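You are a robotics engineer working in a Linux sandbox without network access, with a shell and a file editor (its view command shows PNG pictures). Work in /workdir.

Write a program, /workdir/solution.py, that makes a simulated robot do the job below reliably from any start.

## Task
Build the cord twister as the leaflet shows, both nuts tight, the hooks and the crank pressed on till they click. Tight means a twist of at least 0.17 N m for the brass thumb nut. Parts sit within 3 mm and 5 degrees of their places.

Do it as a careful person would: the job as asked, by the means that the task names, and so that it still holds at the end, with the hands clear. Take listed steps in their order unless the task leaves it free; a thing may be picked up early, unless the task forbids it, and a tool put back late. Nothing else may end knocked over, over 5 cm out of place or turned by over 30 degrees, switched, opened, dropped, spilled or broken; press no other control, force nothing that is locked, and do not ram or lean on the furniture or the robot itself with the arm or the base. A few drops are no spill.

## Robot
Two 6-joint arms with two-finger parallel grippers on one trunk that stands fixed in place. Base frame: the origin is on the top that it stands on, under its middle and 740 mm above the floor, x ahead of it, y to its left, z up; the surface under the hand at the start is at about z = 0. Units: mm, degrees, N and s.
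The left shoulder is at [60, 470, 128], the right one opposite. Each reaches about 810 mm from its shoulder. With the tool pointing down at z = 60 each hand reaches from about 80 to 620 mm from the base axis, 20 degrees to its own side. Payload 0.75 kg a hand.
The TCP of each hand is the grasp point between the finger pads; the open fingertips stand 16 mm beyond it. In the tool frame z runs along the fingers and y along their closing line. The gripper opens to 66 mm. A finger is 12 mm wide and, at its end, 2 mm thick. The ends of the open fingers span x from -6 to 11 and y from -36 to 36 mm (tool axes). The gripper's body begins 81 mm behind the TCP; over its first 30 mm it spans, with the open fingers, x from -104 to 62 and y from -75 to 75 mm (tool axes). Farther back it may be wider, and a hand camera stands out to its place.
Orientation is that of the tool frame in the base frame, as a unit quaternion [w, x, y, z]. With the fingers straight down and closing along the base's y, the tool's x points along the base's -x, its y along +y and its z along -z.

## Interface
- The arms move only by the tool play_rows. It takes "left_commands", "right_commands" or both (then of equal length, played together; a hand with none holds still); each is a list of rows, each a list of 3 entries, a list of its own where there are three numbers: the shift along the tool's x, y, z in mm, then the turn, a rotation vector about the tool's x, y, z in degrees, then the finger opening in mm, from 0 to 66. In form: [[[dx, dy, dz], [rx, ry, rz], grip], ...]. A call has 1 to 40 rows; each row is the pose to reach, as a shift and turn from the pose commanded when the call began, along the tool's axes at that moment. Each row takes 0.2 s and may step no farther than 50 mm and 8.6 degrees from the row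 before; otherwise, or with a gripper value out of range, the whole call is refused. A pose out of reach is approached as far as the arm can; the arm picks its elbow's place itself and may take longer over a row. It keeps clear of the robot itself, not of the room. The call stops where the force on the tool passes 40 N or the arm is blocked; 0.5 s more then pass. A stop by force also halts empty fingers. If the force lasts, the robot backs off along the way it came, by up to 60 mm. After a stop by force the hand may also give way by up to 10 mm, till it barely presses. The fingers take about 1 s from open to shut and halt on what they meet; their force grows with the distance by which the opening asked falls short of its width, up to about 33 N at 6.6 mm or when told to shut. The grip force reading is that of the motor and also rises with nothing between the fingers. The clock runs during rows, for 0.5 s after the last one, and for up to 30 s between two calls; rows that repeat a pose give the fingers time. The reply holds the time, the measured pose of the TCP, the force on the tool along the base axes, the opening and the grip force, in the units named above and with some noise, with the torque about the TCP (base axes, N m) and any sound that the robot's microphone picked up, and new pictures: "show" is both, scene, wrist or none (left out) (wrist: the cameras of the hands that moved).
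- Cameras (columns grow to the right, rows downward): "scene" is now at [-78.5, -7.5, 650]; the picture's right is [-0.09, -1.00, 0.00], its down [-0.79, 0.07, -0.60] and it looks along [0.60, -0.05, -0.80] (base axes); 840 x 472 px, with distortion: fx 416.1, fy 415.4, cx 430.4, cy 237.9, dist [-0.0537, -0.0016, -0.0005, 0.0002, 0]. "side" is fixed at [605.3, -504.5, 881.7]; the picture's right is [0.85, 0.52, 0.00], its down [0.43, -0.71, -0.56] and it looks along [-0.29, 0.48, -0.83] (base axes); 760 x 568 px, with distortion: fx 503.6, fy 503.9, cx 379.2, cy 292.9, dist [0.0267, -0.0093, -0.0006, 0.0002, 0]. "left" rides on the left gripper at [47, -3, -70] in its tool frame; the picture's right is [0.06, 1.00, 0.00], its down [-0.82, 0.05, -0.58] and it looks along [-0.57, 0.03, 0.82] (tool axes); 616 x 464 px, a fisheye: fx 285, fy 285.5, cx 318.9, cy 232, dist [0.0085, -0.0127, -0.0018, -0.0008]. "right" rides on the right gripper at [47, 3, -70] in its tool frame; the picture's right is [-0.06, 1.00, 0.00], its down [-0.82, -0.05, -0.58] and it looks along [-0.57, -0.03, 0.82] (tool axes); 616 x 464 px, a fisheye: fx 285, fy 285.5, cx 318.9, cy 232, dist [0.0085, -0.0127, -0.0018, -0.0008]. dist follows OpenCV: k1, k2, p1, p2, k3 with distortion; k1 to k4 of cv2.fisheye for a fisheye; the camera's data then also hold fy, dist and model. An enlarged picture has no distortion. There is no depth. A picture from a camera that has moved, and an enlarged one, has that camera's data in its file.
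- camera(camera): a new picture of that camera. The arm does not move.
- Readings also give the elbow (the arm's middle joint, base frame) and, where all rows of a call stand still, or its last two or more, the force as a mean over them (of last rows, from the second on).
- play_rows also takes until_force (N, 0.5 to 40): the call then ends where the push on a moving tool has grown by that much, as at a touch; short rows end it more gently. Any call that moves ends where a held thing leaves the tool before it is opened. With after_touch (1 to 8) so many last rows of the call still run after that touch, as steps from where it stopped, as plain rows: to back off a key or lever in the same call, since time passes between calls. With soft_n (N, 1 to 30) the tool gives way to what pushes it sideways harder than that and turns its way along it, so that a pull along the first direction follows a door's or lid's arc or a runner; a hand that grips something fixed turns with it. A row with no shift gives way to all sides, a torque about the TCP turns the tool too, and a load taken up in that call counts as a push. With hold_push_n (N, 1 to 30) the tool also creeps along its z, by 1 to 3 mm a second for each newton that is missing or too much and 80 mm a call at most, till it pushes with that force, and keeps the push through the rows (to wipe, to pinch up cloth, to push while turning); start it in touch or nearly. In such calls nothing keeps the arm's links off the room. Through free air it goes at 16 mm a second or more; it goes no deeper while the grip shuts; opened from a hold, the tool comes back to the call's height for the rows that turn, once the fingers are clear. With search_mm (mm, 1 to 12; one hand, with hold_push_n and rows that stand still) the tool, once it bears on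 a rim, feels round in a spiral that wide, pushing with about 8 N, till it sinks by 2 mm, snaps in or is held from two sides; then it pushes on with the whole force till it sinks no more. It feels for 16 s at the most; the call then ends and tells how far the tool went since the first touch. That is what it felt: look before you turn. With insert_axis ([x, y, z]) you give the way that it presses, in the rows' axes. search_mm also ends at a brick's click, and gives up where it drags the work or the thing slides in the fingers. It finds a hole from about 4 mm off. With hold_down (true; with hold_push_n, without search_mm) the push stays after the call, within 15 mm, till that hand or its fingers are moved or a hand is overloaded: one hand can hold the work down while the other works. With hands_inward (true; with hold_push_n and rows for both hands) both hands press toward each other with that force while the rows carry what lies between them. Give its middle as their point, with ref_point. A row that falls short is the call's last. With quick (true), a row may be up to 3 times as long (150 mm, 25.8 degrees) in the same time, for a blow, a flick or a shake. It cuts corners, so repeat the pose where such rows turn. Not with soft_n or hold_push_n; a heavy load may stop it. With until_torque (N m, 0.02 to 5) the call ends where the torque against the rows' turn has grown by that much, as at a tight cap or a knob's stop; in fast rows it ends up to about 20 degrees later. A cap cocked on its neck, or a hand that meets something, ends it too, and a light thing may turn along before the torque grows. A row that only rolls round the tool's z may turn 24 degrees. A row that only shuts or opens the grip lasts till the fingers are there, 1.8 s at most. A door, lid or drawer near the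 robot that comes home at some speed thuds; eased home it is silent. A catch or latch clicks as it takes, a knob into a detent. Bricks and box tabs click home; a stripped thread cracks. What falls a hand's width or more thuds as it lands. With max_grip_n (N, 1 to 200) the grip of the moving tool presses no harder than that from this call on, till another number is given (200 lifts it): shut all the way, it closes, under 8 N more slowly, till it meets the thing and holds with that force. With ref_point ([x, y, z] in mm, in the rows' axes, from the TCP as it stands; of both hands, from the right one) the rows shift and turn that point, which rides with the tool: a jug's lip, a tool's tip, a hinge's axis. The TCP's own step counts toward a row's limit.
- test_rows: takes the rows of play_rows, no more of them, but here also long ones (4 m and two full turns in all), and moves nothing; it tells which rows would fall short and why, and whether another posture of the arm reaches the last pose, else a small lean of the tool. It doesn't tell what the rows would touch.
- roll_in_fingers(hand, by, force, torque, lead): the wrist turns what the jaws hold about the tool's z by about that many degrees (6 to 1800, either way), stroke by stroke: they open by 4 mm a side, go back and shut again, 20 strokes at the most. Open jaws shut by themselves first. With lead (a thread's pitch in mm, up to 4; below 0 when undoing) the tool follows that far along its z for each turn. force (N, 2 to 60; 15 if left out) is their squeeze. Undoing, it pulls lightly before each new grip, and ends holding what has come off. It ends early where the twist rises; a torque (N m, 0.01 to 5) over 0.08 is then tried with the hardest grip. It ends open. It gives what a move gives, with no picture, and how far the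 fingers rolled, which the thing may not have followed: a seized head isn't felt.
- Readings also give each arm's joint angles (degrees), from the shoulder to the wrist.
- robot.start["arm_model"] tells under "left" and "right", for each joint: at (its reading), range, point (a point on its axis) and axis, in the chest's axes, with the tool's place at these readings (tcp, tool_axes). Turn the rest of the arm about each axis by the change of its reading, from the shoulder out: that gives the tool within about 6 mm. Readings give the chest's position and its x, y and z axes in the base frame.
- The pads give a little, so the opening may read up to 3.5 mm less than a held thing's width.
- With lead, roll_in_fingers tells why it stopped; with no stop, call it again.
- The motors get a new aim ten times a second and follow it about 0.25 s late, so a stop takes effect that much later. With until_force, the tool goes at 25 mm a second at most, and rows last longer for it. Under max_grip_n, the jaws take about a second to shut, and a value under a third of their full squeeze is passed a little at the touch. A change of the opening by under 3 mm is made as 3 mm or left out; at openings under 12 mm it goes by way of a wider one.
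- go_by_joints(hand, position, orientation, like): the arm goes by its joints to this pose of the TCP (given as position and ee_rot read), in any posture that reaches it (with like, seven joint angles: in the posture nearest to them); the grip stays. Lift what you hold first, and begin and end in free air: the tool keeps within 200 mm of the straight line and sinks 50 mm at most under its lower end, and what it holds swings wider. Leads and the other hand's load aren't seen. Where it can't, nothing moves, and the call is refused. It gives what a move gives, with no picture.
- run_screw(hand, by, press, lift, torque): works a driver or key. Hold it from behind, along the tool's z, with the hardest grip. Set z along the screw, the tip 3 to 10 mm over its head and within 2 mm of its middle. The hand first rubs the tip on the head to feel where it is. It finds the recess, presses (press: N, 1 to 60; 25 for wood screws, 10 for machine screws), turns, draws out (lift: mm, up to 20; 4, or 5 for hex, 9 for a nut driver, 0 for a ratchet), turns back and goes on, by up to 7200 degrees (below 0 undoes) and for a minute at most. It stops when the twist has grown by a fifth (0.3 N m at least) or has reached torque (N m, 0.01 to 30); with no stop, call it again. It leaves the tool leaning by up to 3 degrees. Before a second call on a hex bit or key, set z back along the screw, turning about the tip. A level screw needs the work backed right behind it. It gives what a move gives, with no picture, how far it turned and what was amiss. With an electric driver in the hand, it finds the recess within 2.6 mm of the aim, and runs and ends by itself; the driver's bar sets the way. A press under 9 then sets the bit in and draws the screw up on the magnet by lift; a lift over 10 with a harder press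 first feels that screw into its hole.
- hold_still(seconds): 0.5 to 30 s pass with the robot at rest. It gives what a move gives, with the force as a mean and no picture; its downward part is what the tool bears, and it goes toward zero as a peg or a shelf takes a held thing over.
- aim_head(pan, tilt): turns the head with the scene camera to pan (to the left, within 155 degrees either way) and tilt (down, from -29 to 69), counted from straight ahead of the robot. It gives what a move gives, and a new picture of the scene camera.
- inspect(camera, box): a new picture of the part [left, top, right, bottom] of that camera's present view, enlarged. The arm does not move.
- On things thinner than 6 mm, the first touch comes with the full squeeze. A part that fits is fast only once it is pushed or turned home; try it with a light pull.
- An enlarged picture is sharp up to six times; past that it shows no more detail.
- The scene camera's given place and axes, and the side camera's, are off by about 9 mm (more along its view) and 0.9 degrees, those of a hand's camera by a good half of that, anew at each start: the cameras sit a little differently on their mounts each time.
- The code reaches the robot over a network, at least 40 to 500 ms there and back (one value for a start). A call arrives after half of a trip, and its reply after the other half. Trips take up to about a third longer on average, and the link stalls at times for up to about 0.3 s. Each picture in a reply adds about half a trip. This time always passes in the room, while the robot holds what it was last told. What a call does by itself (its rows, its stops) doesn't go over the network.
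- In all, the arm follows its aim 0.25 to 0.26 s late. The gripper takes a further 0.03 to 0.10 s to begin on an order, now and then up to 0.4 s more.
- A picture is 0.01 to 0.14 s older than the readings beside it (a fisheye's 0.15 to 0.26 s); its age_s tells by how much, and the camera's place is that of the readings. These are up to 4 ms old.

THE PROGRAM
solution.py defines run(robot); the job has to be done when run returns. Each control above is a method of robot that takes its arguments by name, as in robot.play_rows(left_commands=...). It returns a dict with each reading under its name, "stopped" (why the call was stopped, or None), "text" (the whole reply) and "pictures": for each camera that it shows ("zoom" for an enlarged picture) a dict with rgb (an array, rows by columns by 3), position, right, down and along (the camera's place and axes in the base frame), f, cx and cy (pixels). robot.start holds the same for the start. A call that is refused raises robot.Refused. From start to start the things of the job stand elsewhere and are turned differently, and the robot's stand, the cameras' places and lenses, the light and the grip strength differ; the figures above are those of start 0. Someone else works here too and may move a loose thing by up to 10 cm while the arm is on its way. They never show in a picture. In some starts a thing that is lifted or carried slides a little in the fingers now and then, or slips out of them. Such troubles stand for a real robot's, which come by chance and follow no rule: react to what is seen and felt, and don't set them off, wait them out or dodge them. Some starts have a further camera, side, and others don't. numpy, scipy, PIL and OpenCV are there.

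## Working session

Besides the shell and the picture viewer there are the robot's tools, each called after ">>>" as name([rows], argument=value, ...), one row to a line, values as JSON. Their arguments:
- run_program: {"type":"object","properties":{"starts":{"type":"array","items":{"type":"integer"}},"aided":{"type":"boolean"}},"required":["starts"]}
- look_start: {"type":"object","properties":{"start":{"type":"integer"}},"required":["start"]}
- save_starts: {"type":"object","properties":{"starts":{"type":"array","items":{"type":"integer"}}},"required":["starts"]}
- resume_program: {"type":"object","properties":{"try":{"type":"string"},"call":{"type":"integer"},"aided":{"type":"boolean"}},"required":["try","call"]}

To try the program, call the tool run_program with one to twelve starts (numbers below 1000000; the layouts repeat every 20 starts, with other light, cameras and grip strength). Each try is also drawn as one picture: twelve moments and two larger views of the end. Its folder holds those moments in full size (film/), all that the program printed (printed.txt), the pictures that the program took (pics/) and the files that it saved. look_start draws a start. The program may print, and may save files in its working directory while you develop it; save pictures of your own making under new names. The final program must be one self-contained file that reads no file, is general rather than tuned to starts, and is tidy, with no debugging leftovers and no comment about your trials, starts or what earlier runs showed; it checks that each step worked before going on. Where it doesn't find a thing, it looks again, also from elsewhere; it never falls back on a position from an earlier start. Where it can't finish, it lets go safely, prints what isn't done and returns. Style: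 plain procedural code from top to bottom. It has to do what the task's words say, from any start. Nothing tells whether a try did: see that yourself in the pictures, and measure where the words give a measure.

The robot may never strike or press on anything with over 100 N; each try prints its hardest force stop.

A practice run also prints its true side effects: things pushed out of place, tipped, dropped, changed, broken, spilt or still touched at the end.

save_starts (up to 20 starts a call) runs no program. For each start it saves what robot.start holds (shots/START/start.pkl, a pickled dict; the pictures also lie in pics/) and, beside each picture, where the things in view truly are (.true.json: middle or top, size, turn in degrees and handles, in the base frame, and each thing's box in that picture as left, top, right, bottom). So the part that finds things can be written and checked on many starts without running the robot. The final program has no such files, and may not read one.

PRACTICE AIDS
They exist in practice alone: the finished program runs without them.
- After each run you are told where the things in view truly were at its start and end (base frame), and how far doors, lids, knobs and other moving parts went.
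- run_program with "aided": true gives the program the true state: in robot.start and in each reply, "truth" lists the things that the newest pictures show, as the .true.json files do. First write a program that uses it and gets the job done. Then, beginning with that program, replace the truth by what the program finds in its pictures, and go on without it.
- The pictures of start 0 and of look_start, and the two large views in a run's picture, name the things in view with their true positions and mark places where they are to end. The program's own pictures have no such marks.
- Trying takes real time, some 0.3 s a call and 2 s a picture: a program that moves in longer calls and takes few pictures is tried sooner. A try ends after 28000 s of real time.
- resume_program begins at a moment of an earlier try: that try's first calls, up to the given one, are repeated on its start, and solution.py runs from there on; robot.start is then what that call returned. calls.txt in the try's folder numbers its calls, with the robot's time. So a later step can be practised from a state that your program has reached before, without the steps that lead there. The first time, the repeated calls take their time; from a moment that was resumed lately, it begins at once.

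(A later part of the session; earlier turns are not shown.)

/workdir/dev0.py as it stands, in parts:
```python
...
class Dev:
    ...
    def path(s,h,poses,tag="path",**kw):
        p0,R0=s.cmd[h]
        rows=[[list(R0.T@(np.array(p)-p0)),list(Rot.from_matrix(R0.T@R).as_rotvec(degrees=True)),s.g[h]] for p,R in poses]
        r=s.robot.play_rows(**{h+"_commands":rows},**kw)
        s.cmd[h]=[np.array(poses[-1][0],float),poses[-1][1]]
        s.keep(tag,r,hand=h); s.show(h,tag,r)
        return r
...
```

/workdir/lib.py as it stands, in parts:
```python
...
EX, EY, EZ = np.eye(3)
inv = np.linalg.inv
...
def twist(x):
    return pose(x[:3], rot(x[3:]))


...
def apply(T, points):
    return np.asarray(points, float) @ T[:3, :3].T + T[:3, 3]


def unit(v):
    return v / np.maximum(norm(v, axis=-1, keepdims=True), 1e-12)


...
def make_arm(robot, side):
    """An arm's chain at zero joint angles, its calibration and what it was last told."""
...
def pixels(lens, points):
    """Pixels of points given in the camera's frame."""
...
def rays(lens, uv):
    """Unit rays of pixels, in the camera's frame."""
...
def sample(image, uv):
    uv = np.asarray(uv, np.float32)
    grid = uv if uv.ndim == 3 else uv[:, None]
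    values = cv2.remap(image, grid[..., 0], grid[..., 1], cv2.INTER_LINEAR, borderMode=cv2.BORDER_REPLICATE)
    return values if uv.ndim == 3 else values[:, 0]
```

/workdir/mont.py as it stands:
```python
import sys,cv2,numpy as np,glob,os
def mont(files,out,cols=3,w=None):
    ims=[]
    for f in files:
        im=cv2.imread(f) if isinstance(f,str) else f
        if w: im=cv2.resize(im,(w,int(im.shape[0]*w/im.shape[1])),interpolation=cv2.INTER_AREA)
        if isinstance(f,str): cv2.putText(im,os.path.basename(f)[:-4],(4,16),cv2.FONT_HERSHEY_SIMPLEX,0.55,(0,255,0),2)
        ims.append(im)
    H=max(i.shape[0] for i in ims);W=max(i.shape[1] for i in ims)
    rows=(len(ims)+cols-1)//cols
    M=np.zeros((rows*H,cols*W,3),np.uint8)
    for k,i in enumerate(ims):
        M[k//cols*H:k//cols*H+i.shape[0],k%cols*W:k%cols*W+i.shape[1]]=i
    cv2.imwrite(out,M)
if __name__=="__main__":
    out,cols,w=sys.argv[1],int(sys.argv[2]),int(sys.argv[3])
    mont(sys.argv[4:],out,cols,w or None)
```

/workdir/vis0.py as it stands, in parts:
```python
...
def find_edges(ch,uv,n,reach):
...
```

View /workdir/tmp/a.png

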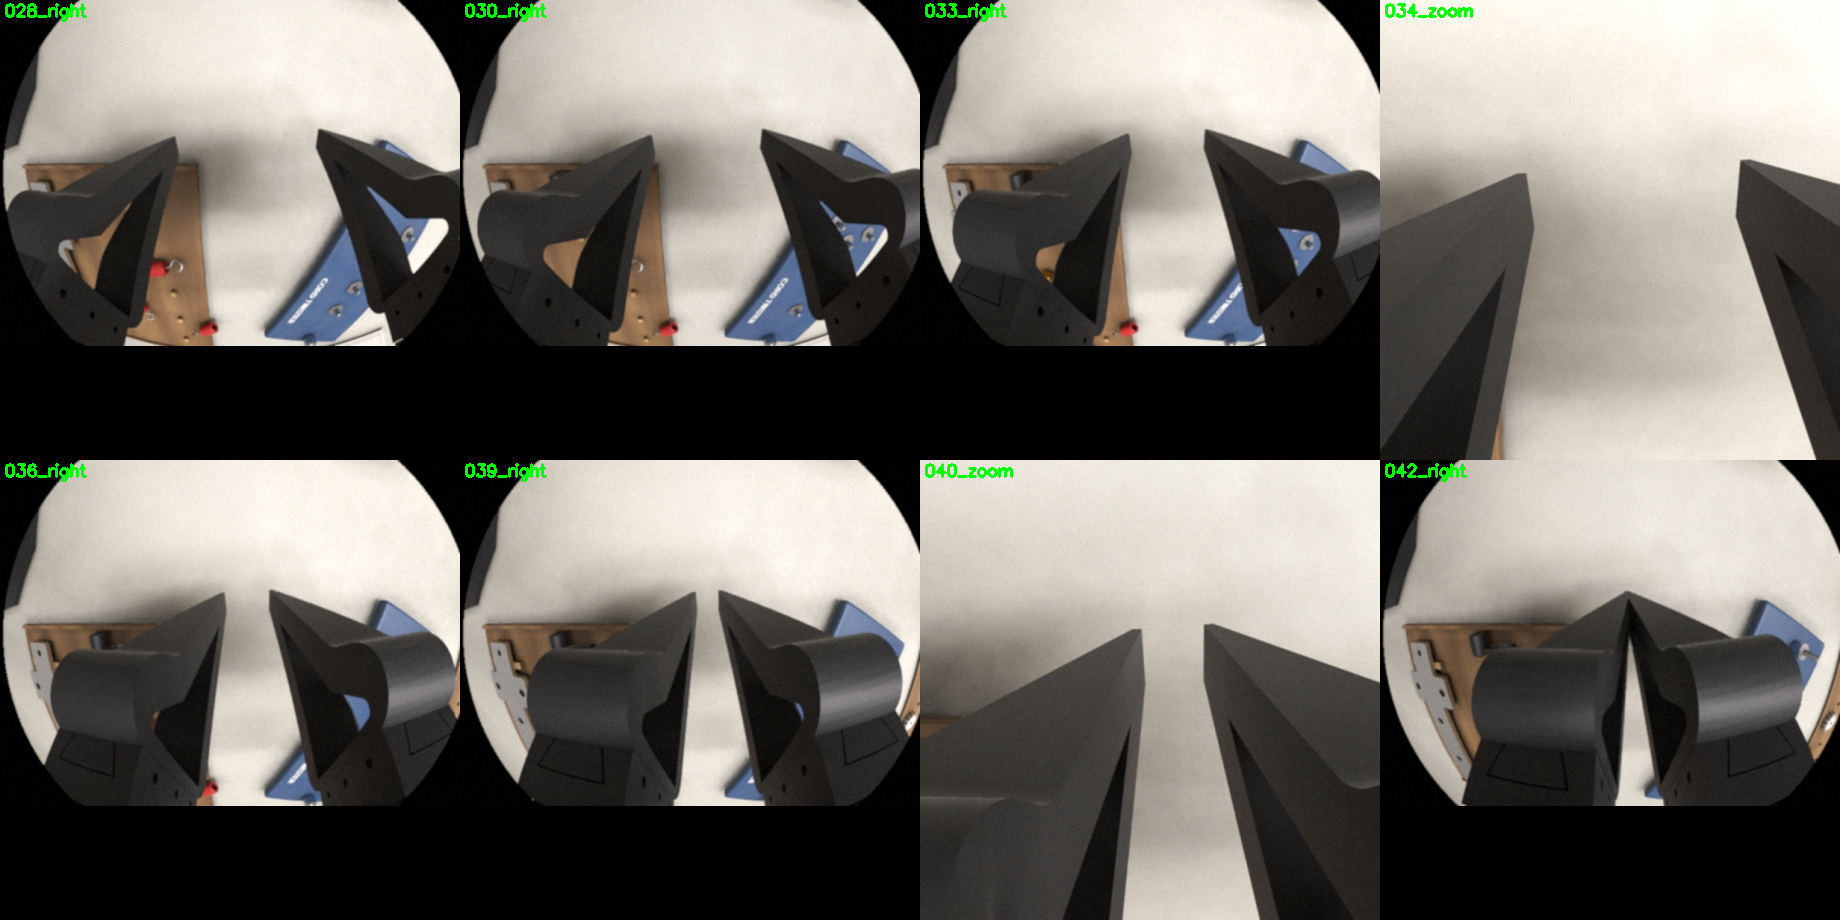

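```bash
cd /workdir && cat > tmp/fing.py <<'EOF'
import sys,pickle; sys.path.insert(0,'.')
from lib import *
from types import SimpleNamespace as NS
np.set_printoptions(precision=2,suppress=True,linewidth=200)
def contour_pts(pic):
    g=pic["rgb"].astype(np.float32).mean(2)
    up=cv2.resize(g,None,fx=4,fy=4,interpolation=cv2.INTER_CUBIC)
    m=(up<135).astype(np.uint8)
    cs,_=cv2.findContours(m,cv2.RETR_LIST,cv2.CHAIN_APPROX_NONE)
    P=np.vstack([c[:,0] for c in cs if len(c)>300]); P=(P+0.5)/4-0.5
    return P[(P[:,0]>130)&(P[:,0]<520)&(P[:,1]>120)&(P[:,1]<330)]
from scipy.spatial import cKDTree
for run in ("009_start0","009_start3"):
    L=pickle.load(open(f"runs/{run}/log.pkl","rb"))
    for side in ("left","right"):
        arm=make_arm(NS(start=L[0][2]),side); V=[]
        for n,k,r in L:
            if side+"_grip_width" in r: w=r[side+"_grip_width"]
            if n=="camera" and k["camera"]==side and w>5: V.append((w,r["pictures"][side],cKDTree(contour_pts(r["pictures"][side]))))
        # corners A (tip +x), B (tip -x), C (inner lower edge, z=-10), D (outer tip), E (upper silhouette z=-5)
        def segs(g,w,s):
            A=[g[0],w/2,16];B=[-g[0],w/2,16];C=[g[1],w/2+g[2],-10];D=[g[0],w/2+g[3],16];E=[g[4],w/2+g[5],0]
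            S=np.array([[A,B],[B,C],[D,E],[A,D]],float); S[...,1]*=s; return S
        g=np.array([6,-7,0.5,2,9,10.]); x=np.zeros(6)
        t=np.linspace(.15,.85,8)[:,None,None]
        for it,fs in enumerate((8,8,5,3,2,1,1,.5,.5)):
            M=[]
            def proj(x,g,w,pic,s):
                S=segs(g,w,s); P=S[:,0]*(1-t)+S[:,1]*t
                return pixels(pic,apply(inv(arm.mount)@twist(x),P))
            for w,pic,tree in V:
                for s in (1,-1):
                    uv=proj(x,g,w,pic,s); d=unit(uv[-1]-uv[0]); n=np.stack([d[:,1],-d[:,0]],1)
                    M.append((w,pic,s,tree.data[tree.query(uv)[1]],n))
            f=lambda p:np.r_[np.concatenate([((proj(p[:6],p[6:],w,pic,s)-tg)*n).sum(-1).ravel() for w,pic,s,tg,n in M]),p[3:6]/.6,(p[6:]-[6,-7,.5,2,9,10])*(0.1 if it>2 else 5)]
            r=least_squares(f,np.r_[x,g],loss="soft_l1",f_scale=fs); x,g=r.x[:6],r.x[6:]
        print(run,side,x,g,np.median(abs(r.fun)))
        w,pic,_=V[1]; im=cv2.resize(pic["rgb"][...,::-1],None,fx=3,fy=3)
        for s in (1,-1):
            for p in proj(x,g,w,pic,s).reshape(-1,2): cv2.circle(im,tuple(((p+.5)*3-.5).round().astype(int)),1,(0,0,255),-1)
        cv2.imwrite("tmp/a.png",im[400:900,450:1500])
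EOF
python3 tmp/fing.py
```

```text
009_start0 left [ 4.67  7.41 -6.89 -0.22  0.01 -0.38] [  5.44 -14.34   2.19   1.96   8.32  10.15] 0.2582787613082109
009_start0 right [0.28 5.42 1.94 0.07 0.   0.58] [   1.14   -8.24    1.8   132.85   11.15 -153.91] 0.7305331149403325
009_start3 left [-3.59  6.34 23.51  4.62 -0.06  5.76] [ 3.58  3.27 -6.45 16.25 10.01 15.76] 1.3323955214735017
009_start3 right [ 4.66 -1.18  3.66  0.13  0.07  0.89] [  4.15 -13.3    2.56  16.7    3.07 -11.46] 0.6958300659282659
```

View /workdir/tmp/a.png

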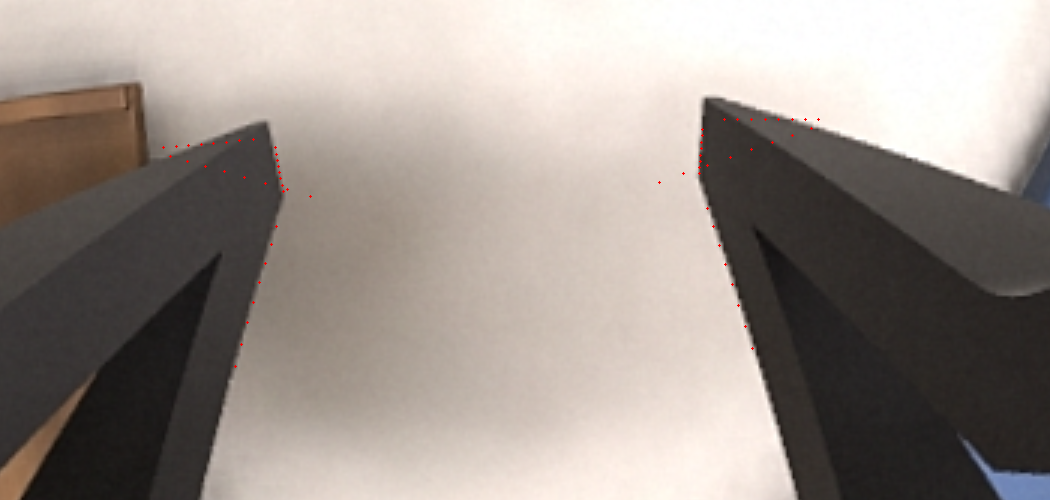

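```bash
cd /workdir && cat > tmp/fing.py <<'EOF'
import sys,pickle; sys.path.insert(0,'.')
from lib import *
from types import SimpleNamespace as NS
np.set_printoptions(precision=2,suppress=True,linewidth=200)
def planes(pic):
    g=pic["rgb"].astype(np.float32).mean(2)
    up=cv2.resize(g,None,fx=4,fy=4,interpolation=cv2.INTER_CUBIC)
    m=(up<135).astype(np.uint8); m[:130*4]=0
    cs,_=cv2.findContours(m,cv2.RETR_LIST,cv2.CHAIN_APPROX_NONE)
    P=np.vstack([c[:,0] for c in cs if len(c)>300]); P=(P+0.5)/4-0.5
    P=P[(P[:,0]>150)&(P[:,0]<480)&(P[:,1]>131)&(P[:,1]<300)]
    row=np.nonzero(g[225,150:480]<70)[0]+150; gaps=np.nonzero(np.diff(row)>8)[0]
    mid=min(((row[i]+row[i+1])/2 for i in gaps),key=lambda c:abs(c-315))
    out={}
    for s in (-1,1):
        Q=P[(P[:,0]-mid)*s>0]; Q=Q[abs(Q[:,0]-mid)<150]
        top=Q[np.argmin(Q[:,1]+0.3*s*Q[:,0])]; d=Q-top
        sets=dict(up=(d[:,0]*s>8)&(d[:,0]*s<30)&(d[:,1]<18),tip=(d[:,1]>5)&(d[:,1]<19)&(d[:,0]*s<3),low=(d[:,1]>32)&(d[:,1]<70)&(d[:,0]*s<0.38*d[:,1]))
        for k,v in sets.items():
            R=rays(pic,Q[v]); keep=np.ones(len(R),bool)
            for _ in range(3):
                n=np.linalg.svd(R[keep],full_matrices=False)[2][2]; e=abs(R@n); keep=e<3*np.median(e)
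            out[s,k]=n
    return out
for run in ("009_start0","009_start3"):
    L=pickle.load(open(f"runs/{run}/log.pkl","rb"))
    for side in ("left","right"):
        arm=make_arm(NS(start=L[0][2]),side); V=[]
        for n,k,r in L:
            if side+"_grip_width" in r: w=r[side+"_grip_width"]
            if n=="camera" and k["camera"]==side and w>5: V.append((w,planes(r["pictures"][side])))
        M=arm.mount
        print(run,side,M[:3,3])
        for s in (-1,1):
            for name,(a,b) in dict(A=("up","tip"),B=("tip","low")).items():
                A=[];B=[]
                for w,p in V:
                    for k in (a,b):
                        n=M[:3,:3]@p[s,k]; A.append(n); B.append(n@(M[:3,3]-EY*s*w/2))
                x,res=np.linalg.lstsq(np.array(A),np.array(B),rcond=None)[:2]; print("   ",s,name,x,np.sqrt(res/10),end="")
            for k in ("up","tip","low"):
                N=np.array([M[:3,:3]@p[s,k] for w,p in V]); d=np.linalg.svd(N)[2][2]; d=d/d[0 if k=="tip" else 2]; print(" ",k,d,end="")
            print()
EOF
python3 tmp/fing.py
```

```text
Traceback (most recent call last):
  File "/workdir/tmp/fing.py", line 31, in <module>
    if n=="camera" and k["camera"]==side and w>5: V.append((w,planes(r["pictures"][side])))
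                                                              ~~~~~~^^^^^^^^^^^^^^^^^^^^^
  File "/workdir/tmp/fing.py", line 22, in planes
    n=np.linalg.svd(R[keep],full_matrices=False)[2][2]; e=abs(R@n); keep=e<3*np.median(e)
      ~~~~~~~~~~~~~~~~~~~~~~~~~~~~~~~~~~~~~~~~~~~~~^^^
IndexError: index 2 is out of bounds for axis 0 with size 0
```

```bash
cd /workdir && python3 mont.py tmp/a.png 5 380 $(ls runs/009_start0/pics/*left.png | sed -n 2,6p) $(ls runs/009_start3/pics/*left.png | sed -n 2,6p) $(ls runs/009_start3/pics/*right.png | sed -n 2,6p)
```

```text
(no output)
```

View /workdir/tmp/a.png

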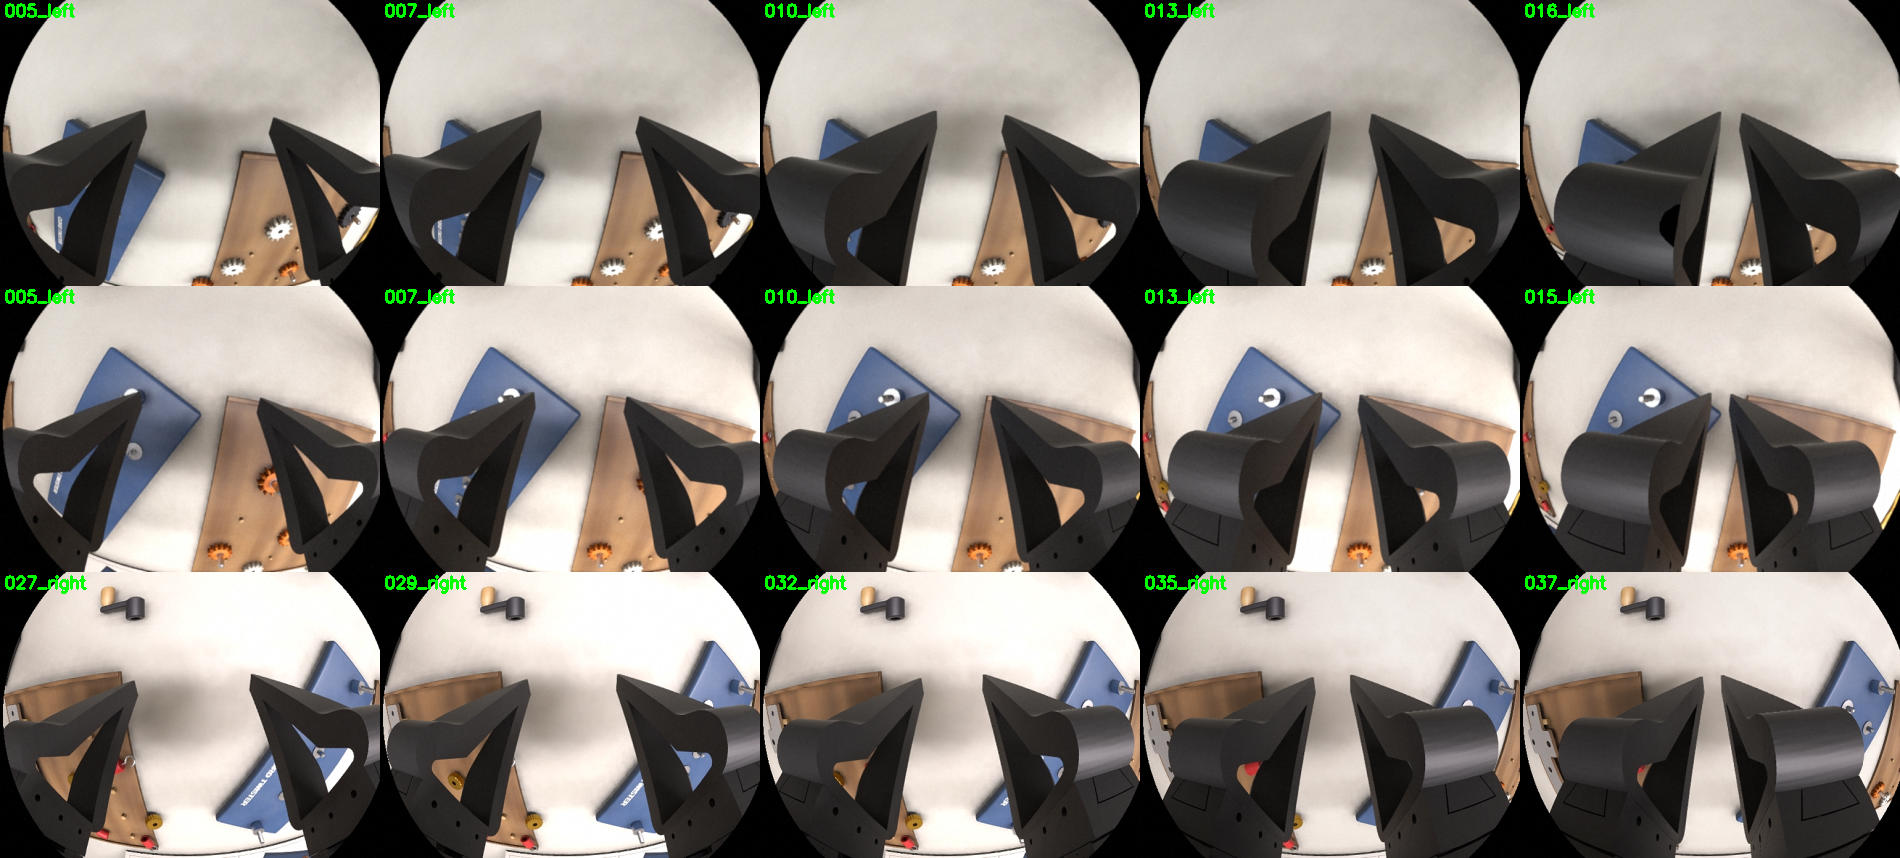

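```bash
cd /workdir && cat > tmp/fing.py <<'EOF'
import sys,pickle; sys.path.insert(0,'.')
from lib import *
from vis0 import find_edges
from types import SimpleNamespace as NS
np.set_printoptions(precision=2,suppress=True,linewidth=200)
SETS=[]
for run in ("009_start0","009_start3"):
    L=pickle.load(open(f"runs/{run}/log.pkl","rb"))
    for side in ("left","right"):
        arm=make_arm(NS(start=L[0][2]),side); V=[]
        for n,k,r in L:
            if side+"_grip_width" in r: w=r[side+"_grip_width"]
            if n=="camera" and k["camera"]==side and w>5:
                pic=r["pictures"][side]; V.append((w,pic,cv2.GaussianBlur(-np.minimum(pic["rgb"].max(2),170).astype(np.float32),(0,0),.6)))
        SETS.append((arm,V))
def segs(g,w,s):
    y=w/2+g[6]
    A=[g[0],y,16];B=[-g[0],y,16];C=[g[1],y+g[2],-14];D=[g[0],y+g[3],16];E=[g[4],y+g[5],0]
    S=np.array([[A,B],[B,C],[D,E]],float); S[...,1]*=s; return S
t=np.linspace(.15,.85,10)[:,None,None]
def proj(arm,x,g,w,pic,s):
    S=segs(g,w,s); P=S[:,0]*(1-t)+S[:,1]*t
    return pixels(pic,apply(inv(arm.mount)@twist(x),P))
def nrm(uv,s):
    d=unit(uv[-1]-uv[0]); n=np.stack([d[:,1],-d[:,0]],1); n*=np.sign(n@[-s,-1])[:,None]*np.array([1,1,1])[:,None]; return np.broadcast_to(n,uv.shape)
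g=g0=np.array([6,-13,2,2,8.5,10.,0]); X=np.zeros((4,6))
for i,(arm,V) in enumerate(SETS):
    best=[]
    for dx in range(-12,13,2):
      for dy in range(-14,15,1):
        for dz in range(-16,17,2):
            x=np.array([dx,dy,dz,0,0,0.]); sc=0
            for w,pic,ch in V[::4]:
                for s in (1,-1):
                    uv=proj(arm,x,g,w,pic,s); n=nrm(uv,s); sc+=(sample(ch,uv-3*n)-sample(ch,uv+3*n)).sum()
            best.append((sc,dx,dy,dz))
    X[i,:3]=max(best)[1:]; print(X[i])
for reach in (6,4,3,2,2):
    M=[]
    for i,(arm,V) in enumerate(SETS):
        for w,pic,ch in V:
            for s in (1,-1):
                uv=proj(arm,X[i],g,w,pic,s); n=nrm(uv,s).reshape(-1,2); uv=uv.reshape(-1,2)
                d,st=find_edges(ch,uv,n,reach); M.append((i,arm,w,pic,s,uv+n*d[:,None],n))
    f=lambda p:np.r_[np.concatenate([((proj(arm,p[7+6*i:13+6*i],p[:7],w,pic,s).reshape(-1,2)-tg)*n).sum(-1) for i,arm,w,pic,s,tg,n in M]),(p[7:].reshape(4,6)[:,3:]/.5*.5).ravel(),(p[:7]-g0)*.1]
    r=least_squares(f,np.r_[g,X.ravel()],loss="cauchy",f_scale=reach/5); g,X=r.x[:7],r.x[7:].reshape(4,6)
print(g,X,np.median(abs(r.fun)),sep="\n")
ims=[]
for i,(arm,V) in enumerate(SETS):
    w,pic,_=V[2]; im=cv2.resize(pic["rgb"][...,::-1],None,fx=3,fy=3)
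    for s in (1,-1):
        for p in proj(arm,X[i],g,w,pic,s).reshape(-1,2): cv2.circle(im,tuple(((p+.5)*3-.5).round().astype(int)),1,(0,0,255),-1)
    ims.append(im[450:900,600:1400])
from mont import mont; mont(ims,"tmp/a.png",2)
pickle.dump((SETS and [(a.mount,V) for a,V in SETS],X,g),open("tmp/fing.pkl","wb"))
EOF
time python3 tmp/fing.py
```

```text
[  6.   7. -10.   0.   0.   0.]
[4. 5. 0. 0. 0. 0.]
[ 4.  2. -2.  0.  0.  0.]
[ 6. -1.  2.  0.  0.  0.]
[  4.93 -15.32   2.92   1.9    8.19   9.1   -0.01]
[[ 5.46  7.2  -7.95 -0.01 -0.16 -0.3 ]
 [ 4.38  5.33  0.09  0.34 -0.11  0.2 ]
 [ 4.47  2.31 -0.17  0.11  0.35 -0.61]
 [ 6.11 -1.34  3.35 -0.04  0.69  0.26]]
0.12356303819445486
real	0m13.557s
user	0m14.687s
sys	0m0.313s
```

View /workdir/tmp/a.png

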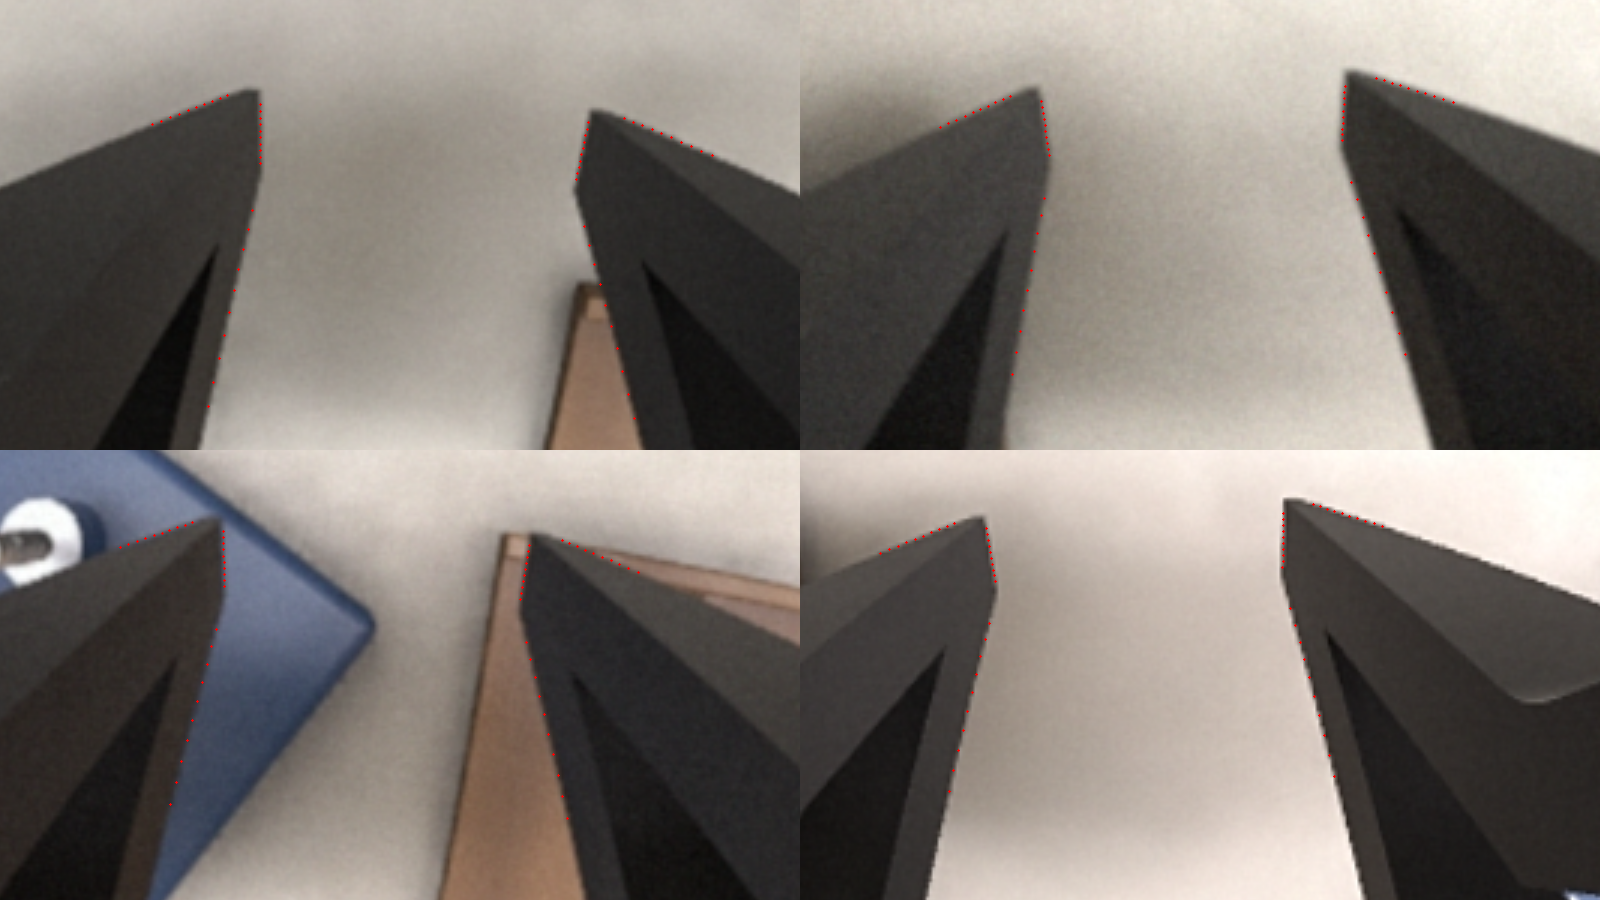

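```bash
cd /workdir && cat > tmp/fing2.py <<'EOF'
import sys,pickle; sys.path.insert(0,'.')
from lib import *
from mont import mont
S,X,g=pickle.load(open("tmp/fing.pkl","rb"))
ims=[]
F=np.array([[-31,7,-75],[-5,0,0],[5,0,0],[5,1.9,0],[12.5,18.5,-37],[23,21,-44],[26,35,-52],[25,50,-62],[10,90,-85],[-20,90,-95],[-40,9,-100]])
for (M,V),x in zip(S,X):
    for w,pic,_ in V[::2]:
        im=pic["rgb"][...,::-1].copy()
        for s in (1,-1):
            P=(F+[0,w/2,16])*[1,s,1]; Q=np.vstack([np.linspace(a,b,8) for a,b in zip(P,np.roll(P,-1,0))])
            cv2.polylines(im,[pixels(pic,apply(inv(M)@twist(x),Q)).round().astype(np.int32)],True,(0,255,0),1)
        ims.append(im[130:])
mont(ims,"tmp/a.png",3)
EOF
python3 tmp/fing2.py
```

```text
(no output)
```

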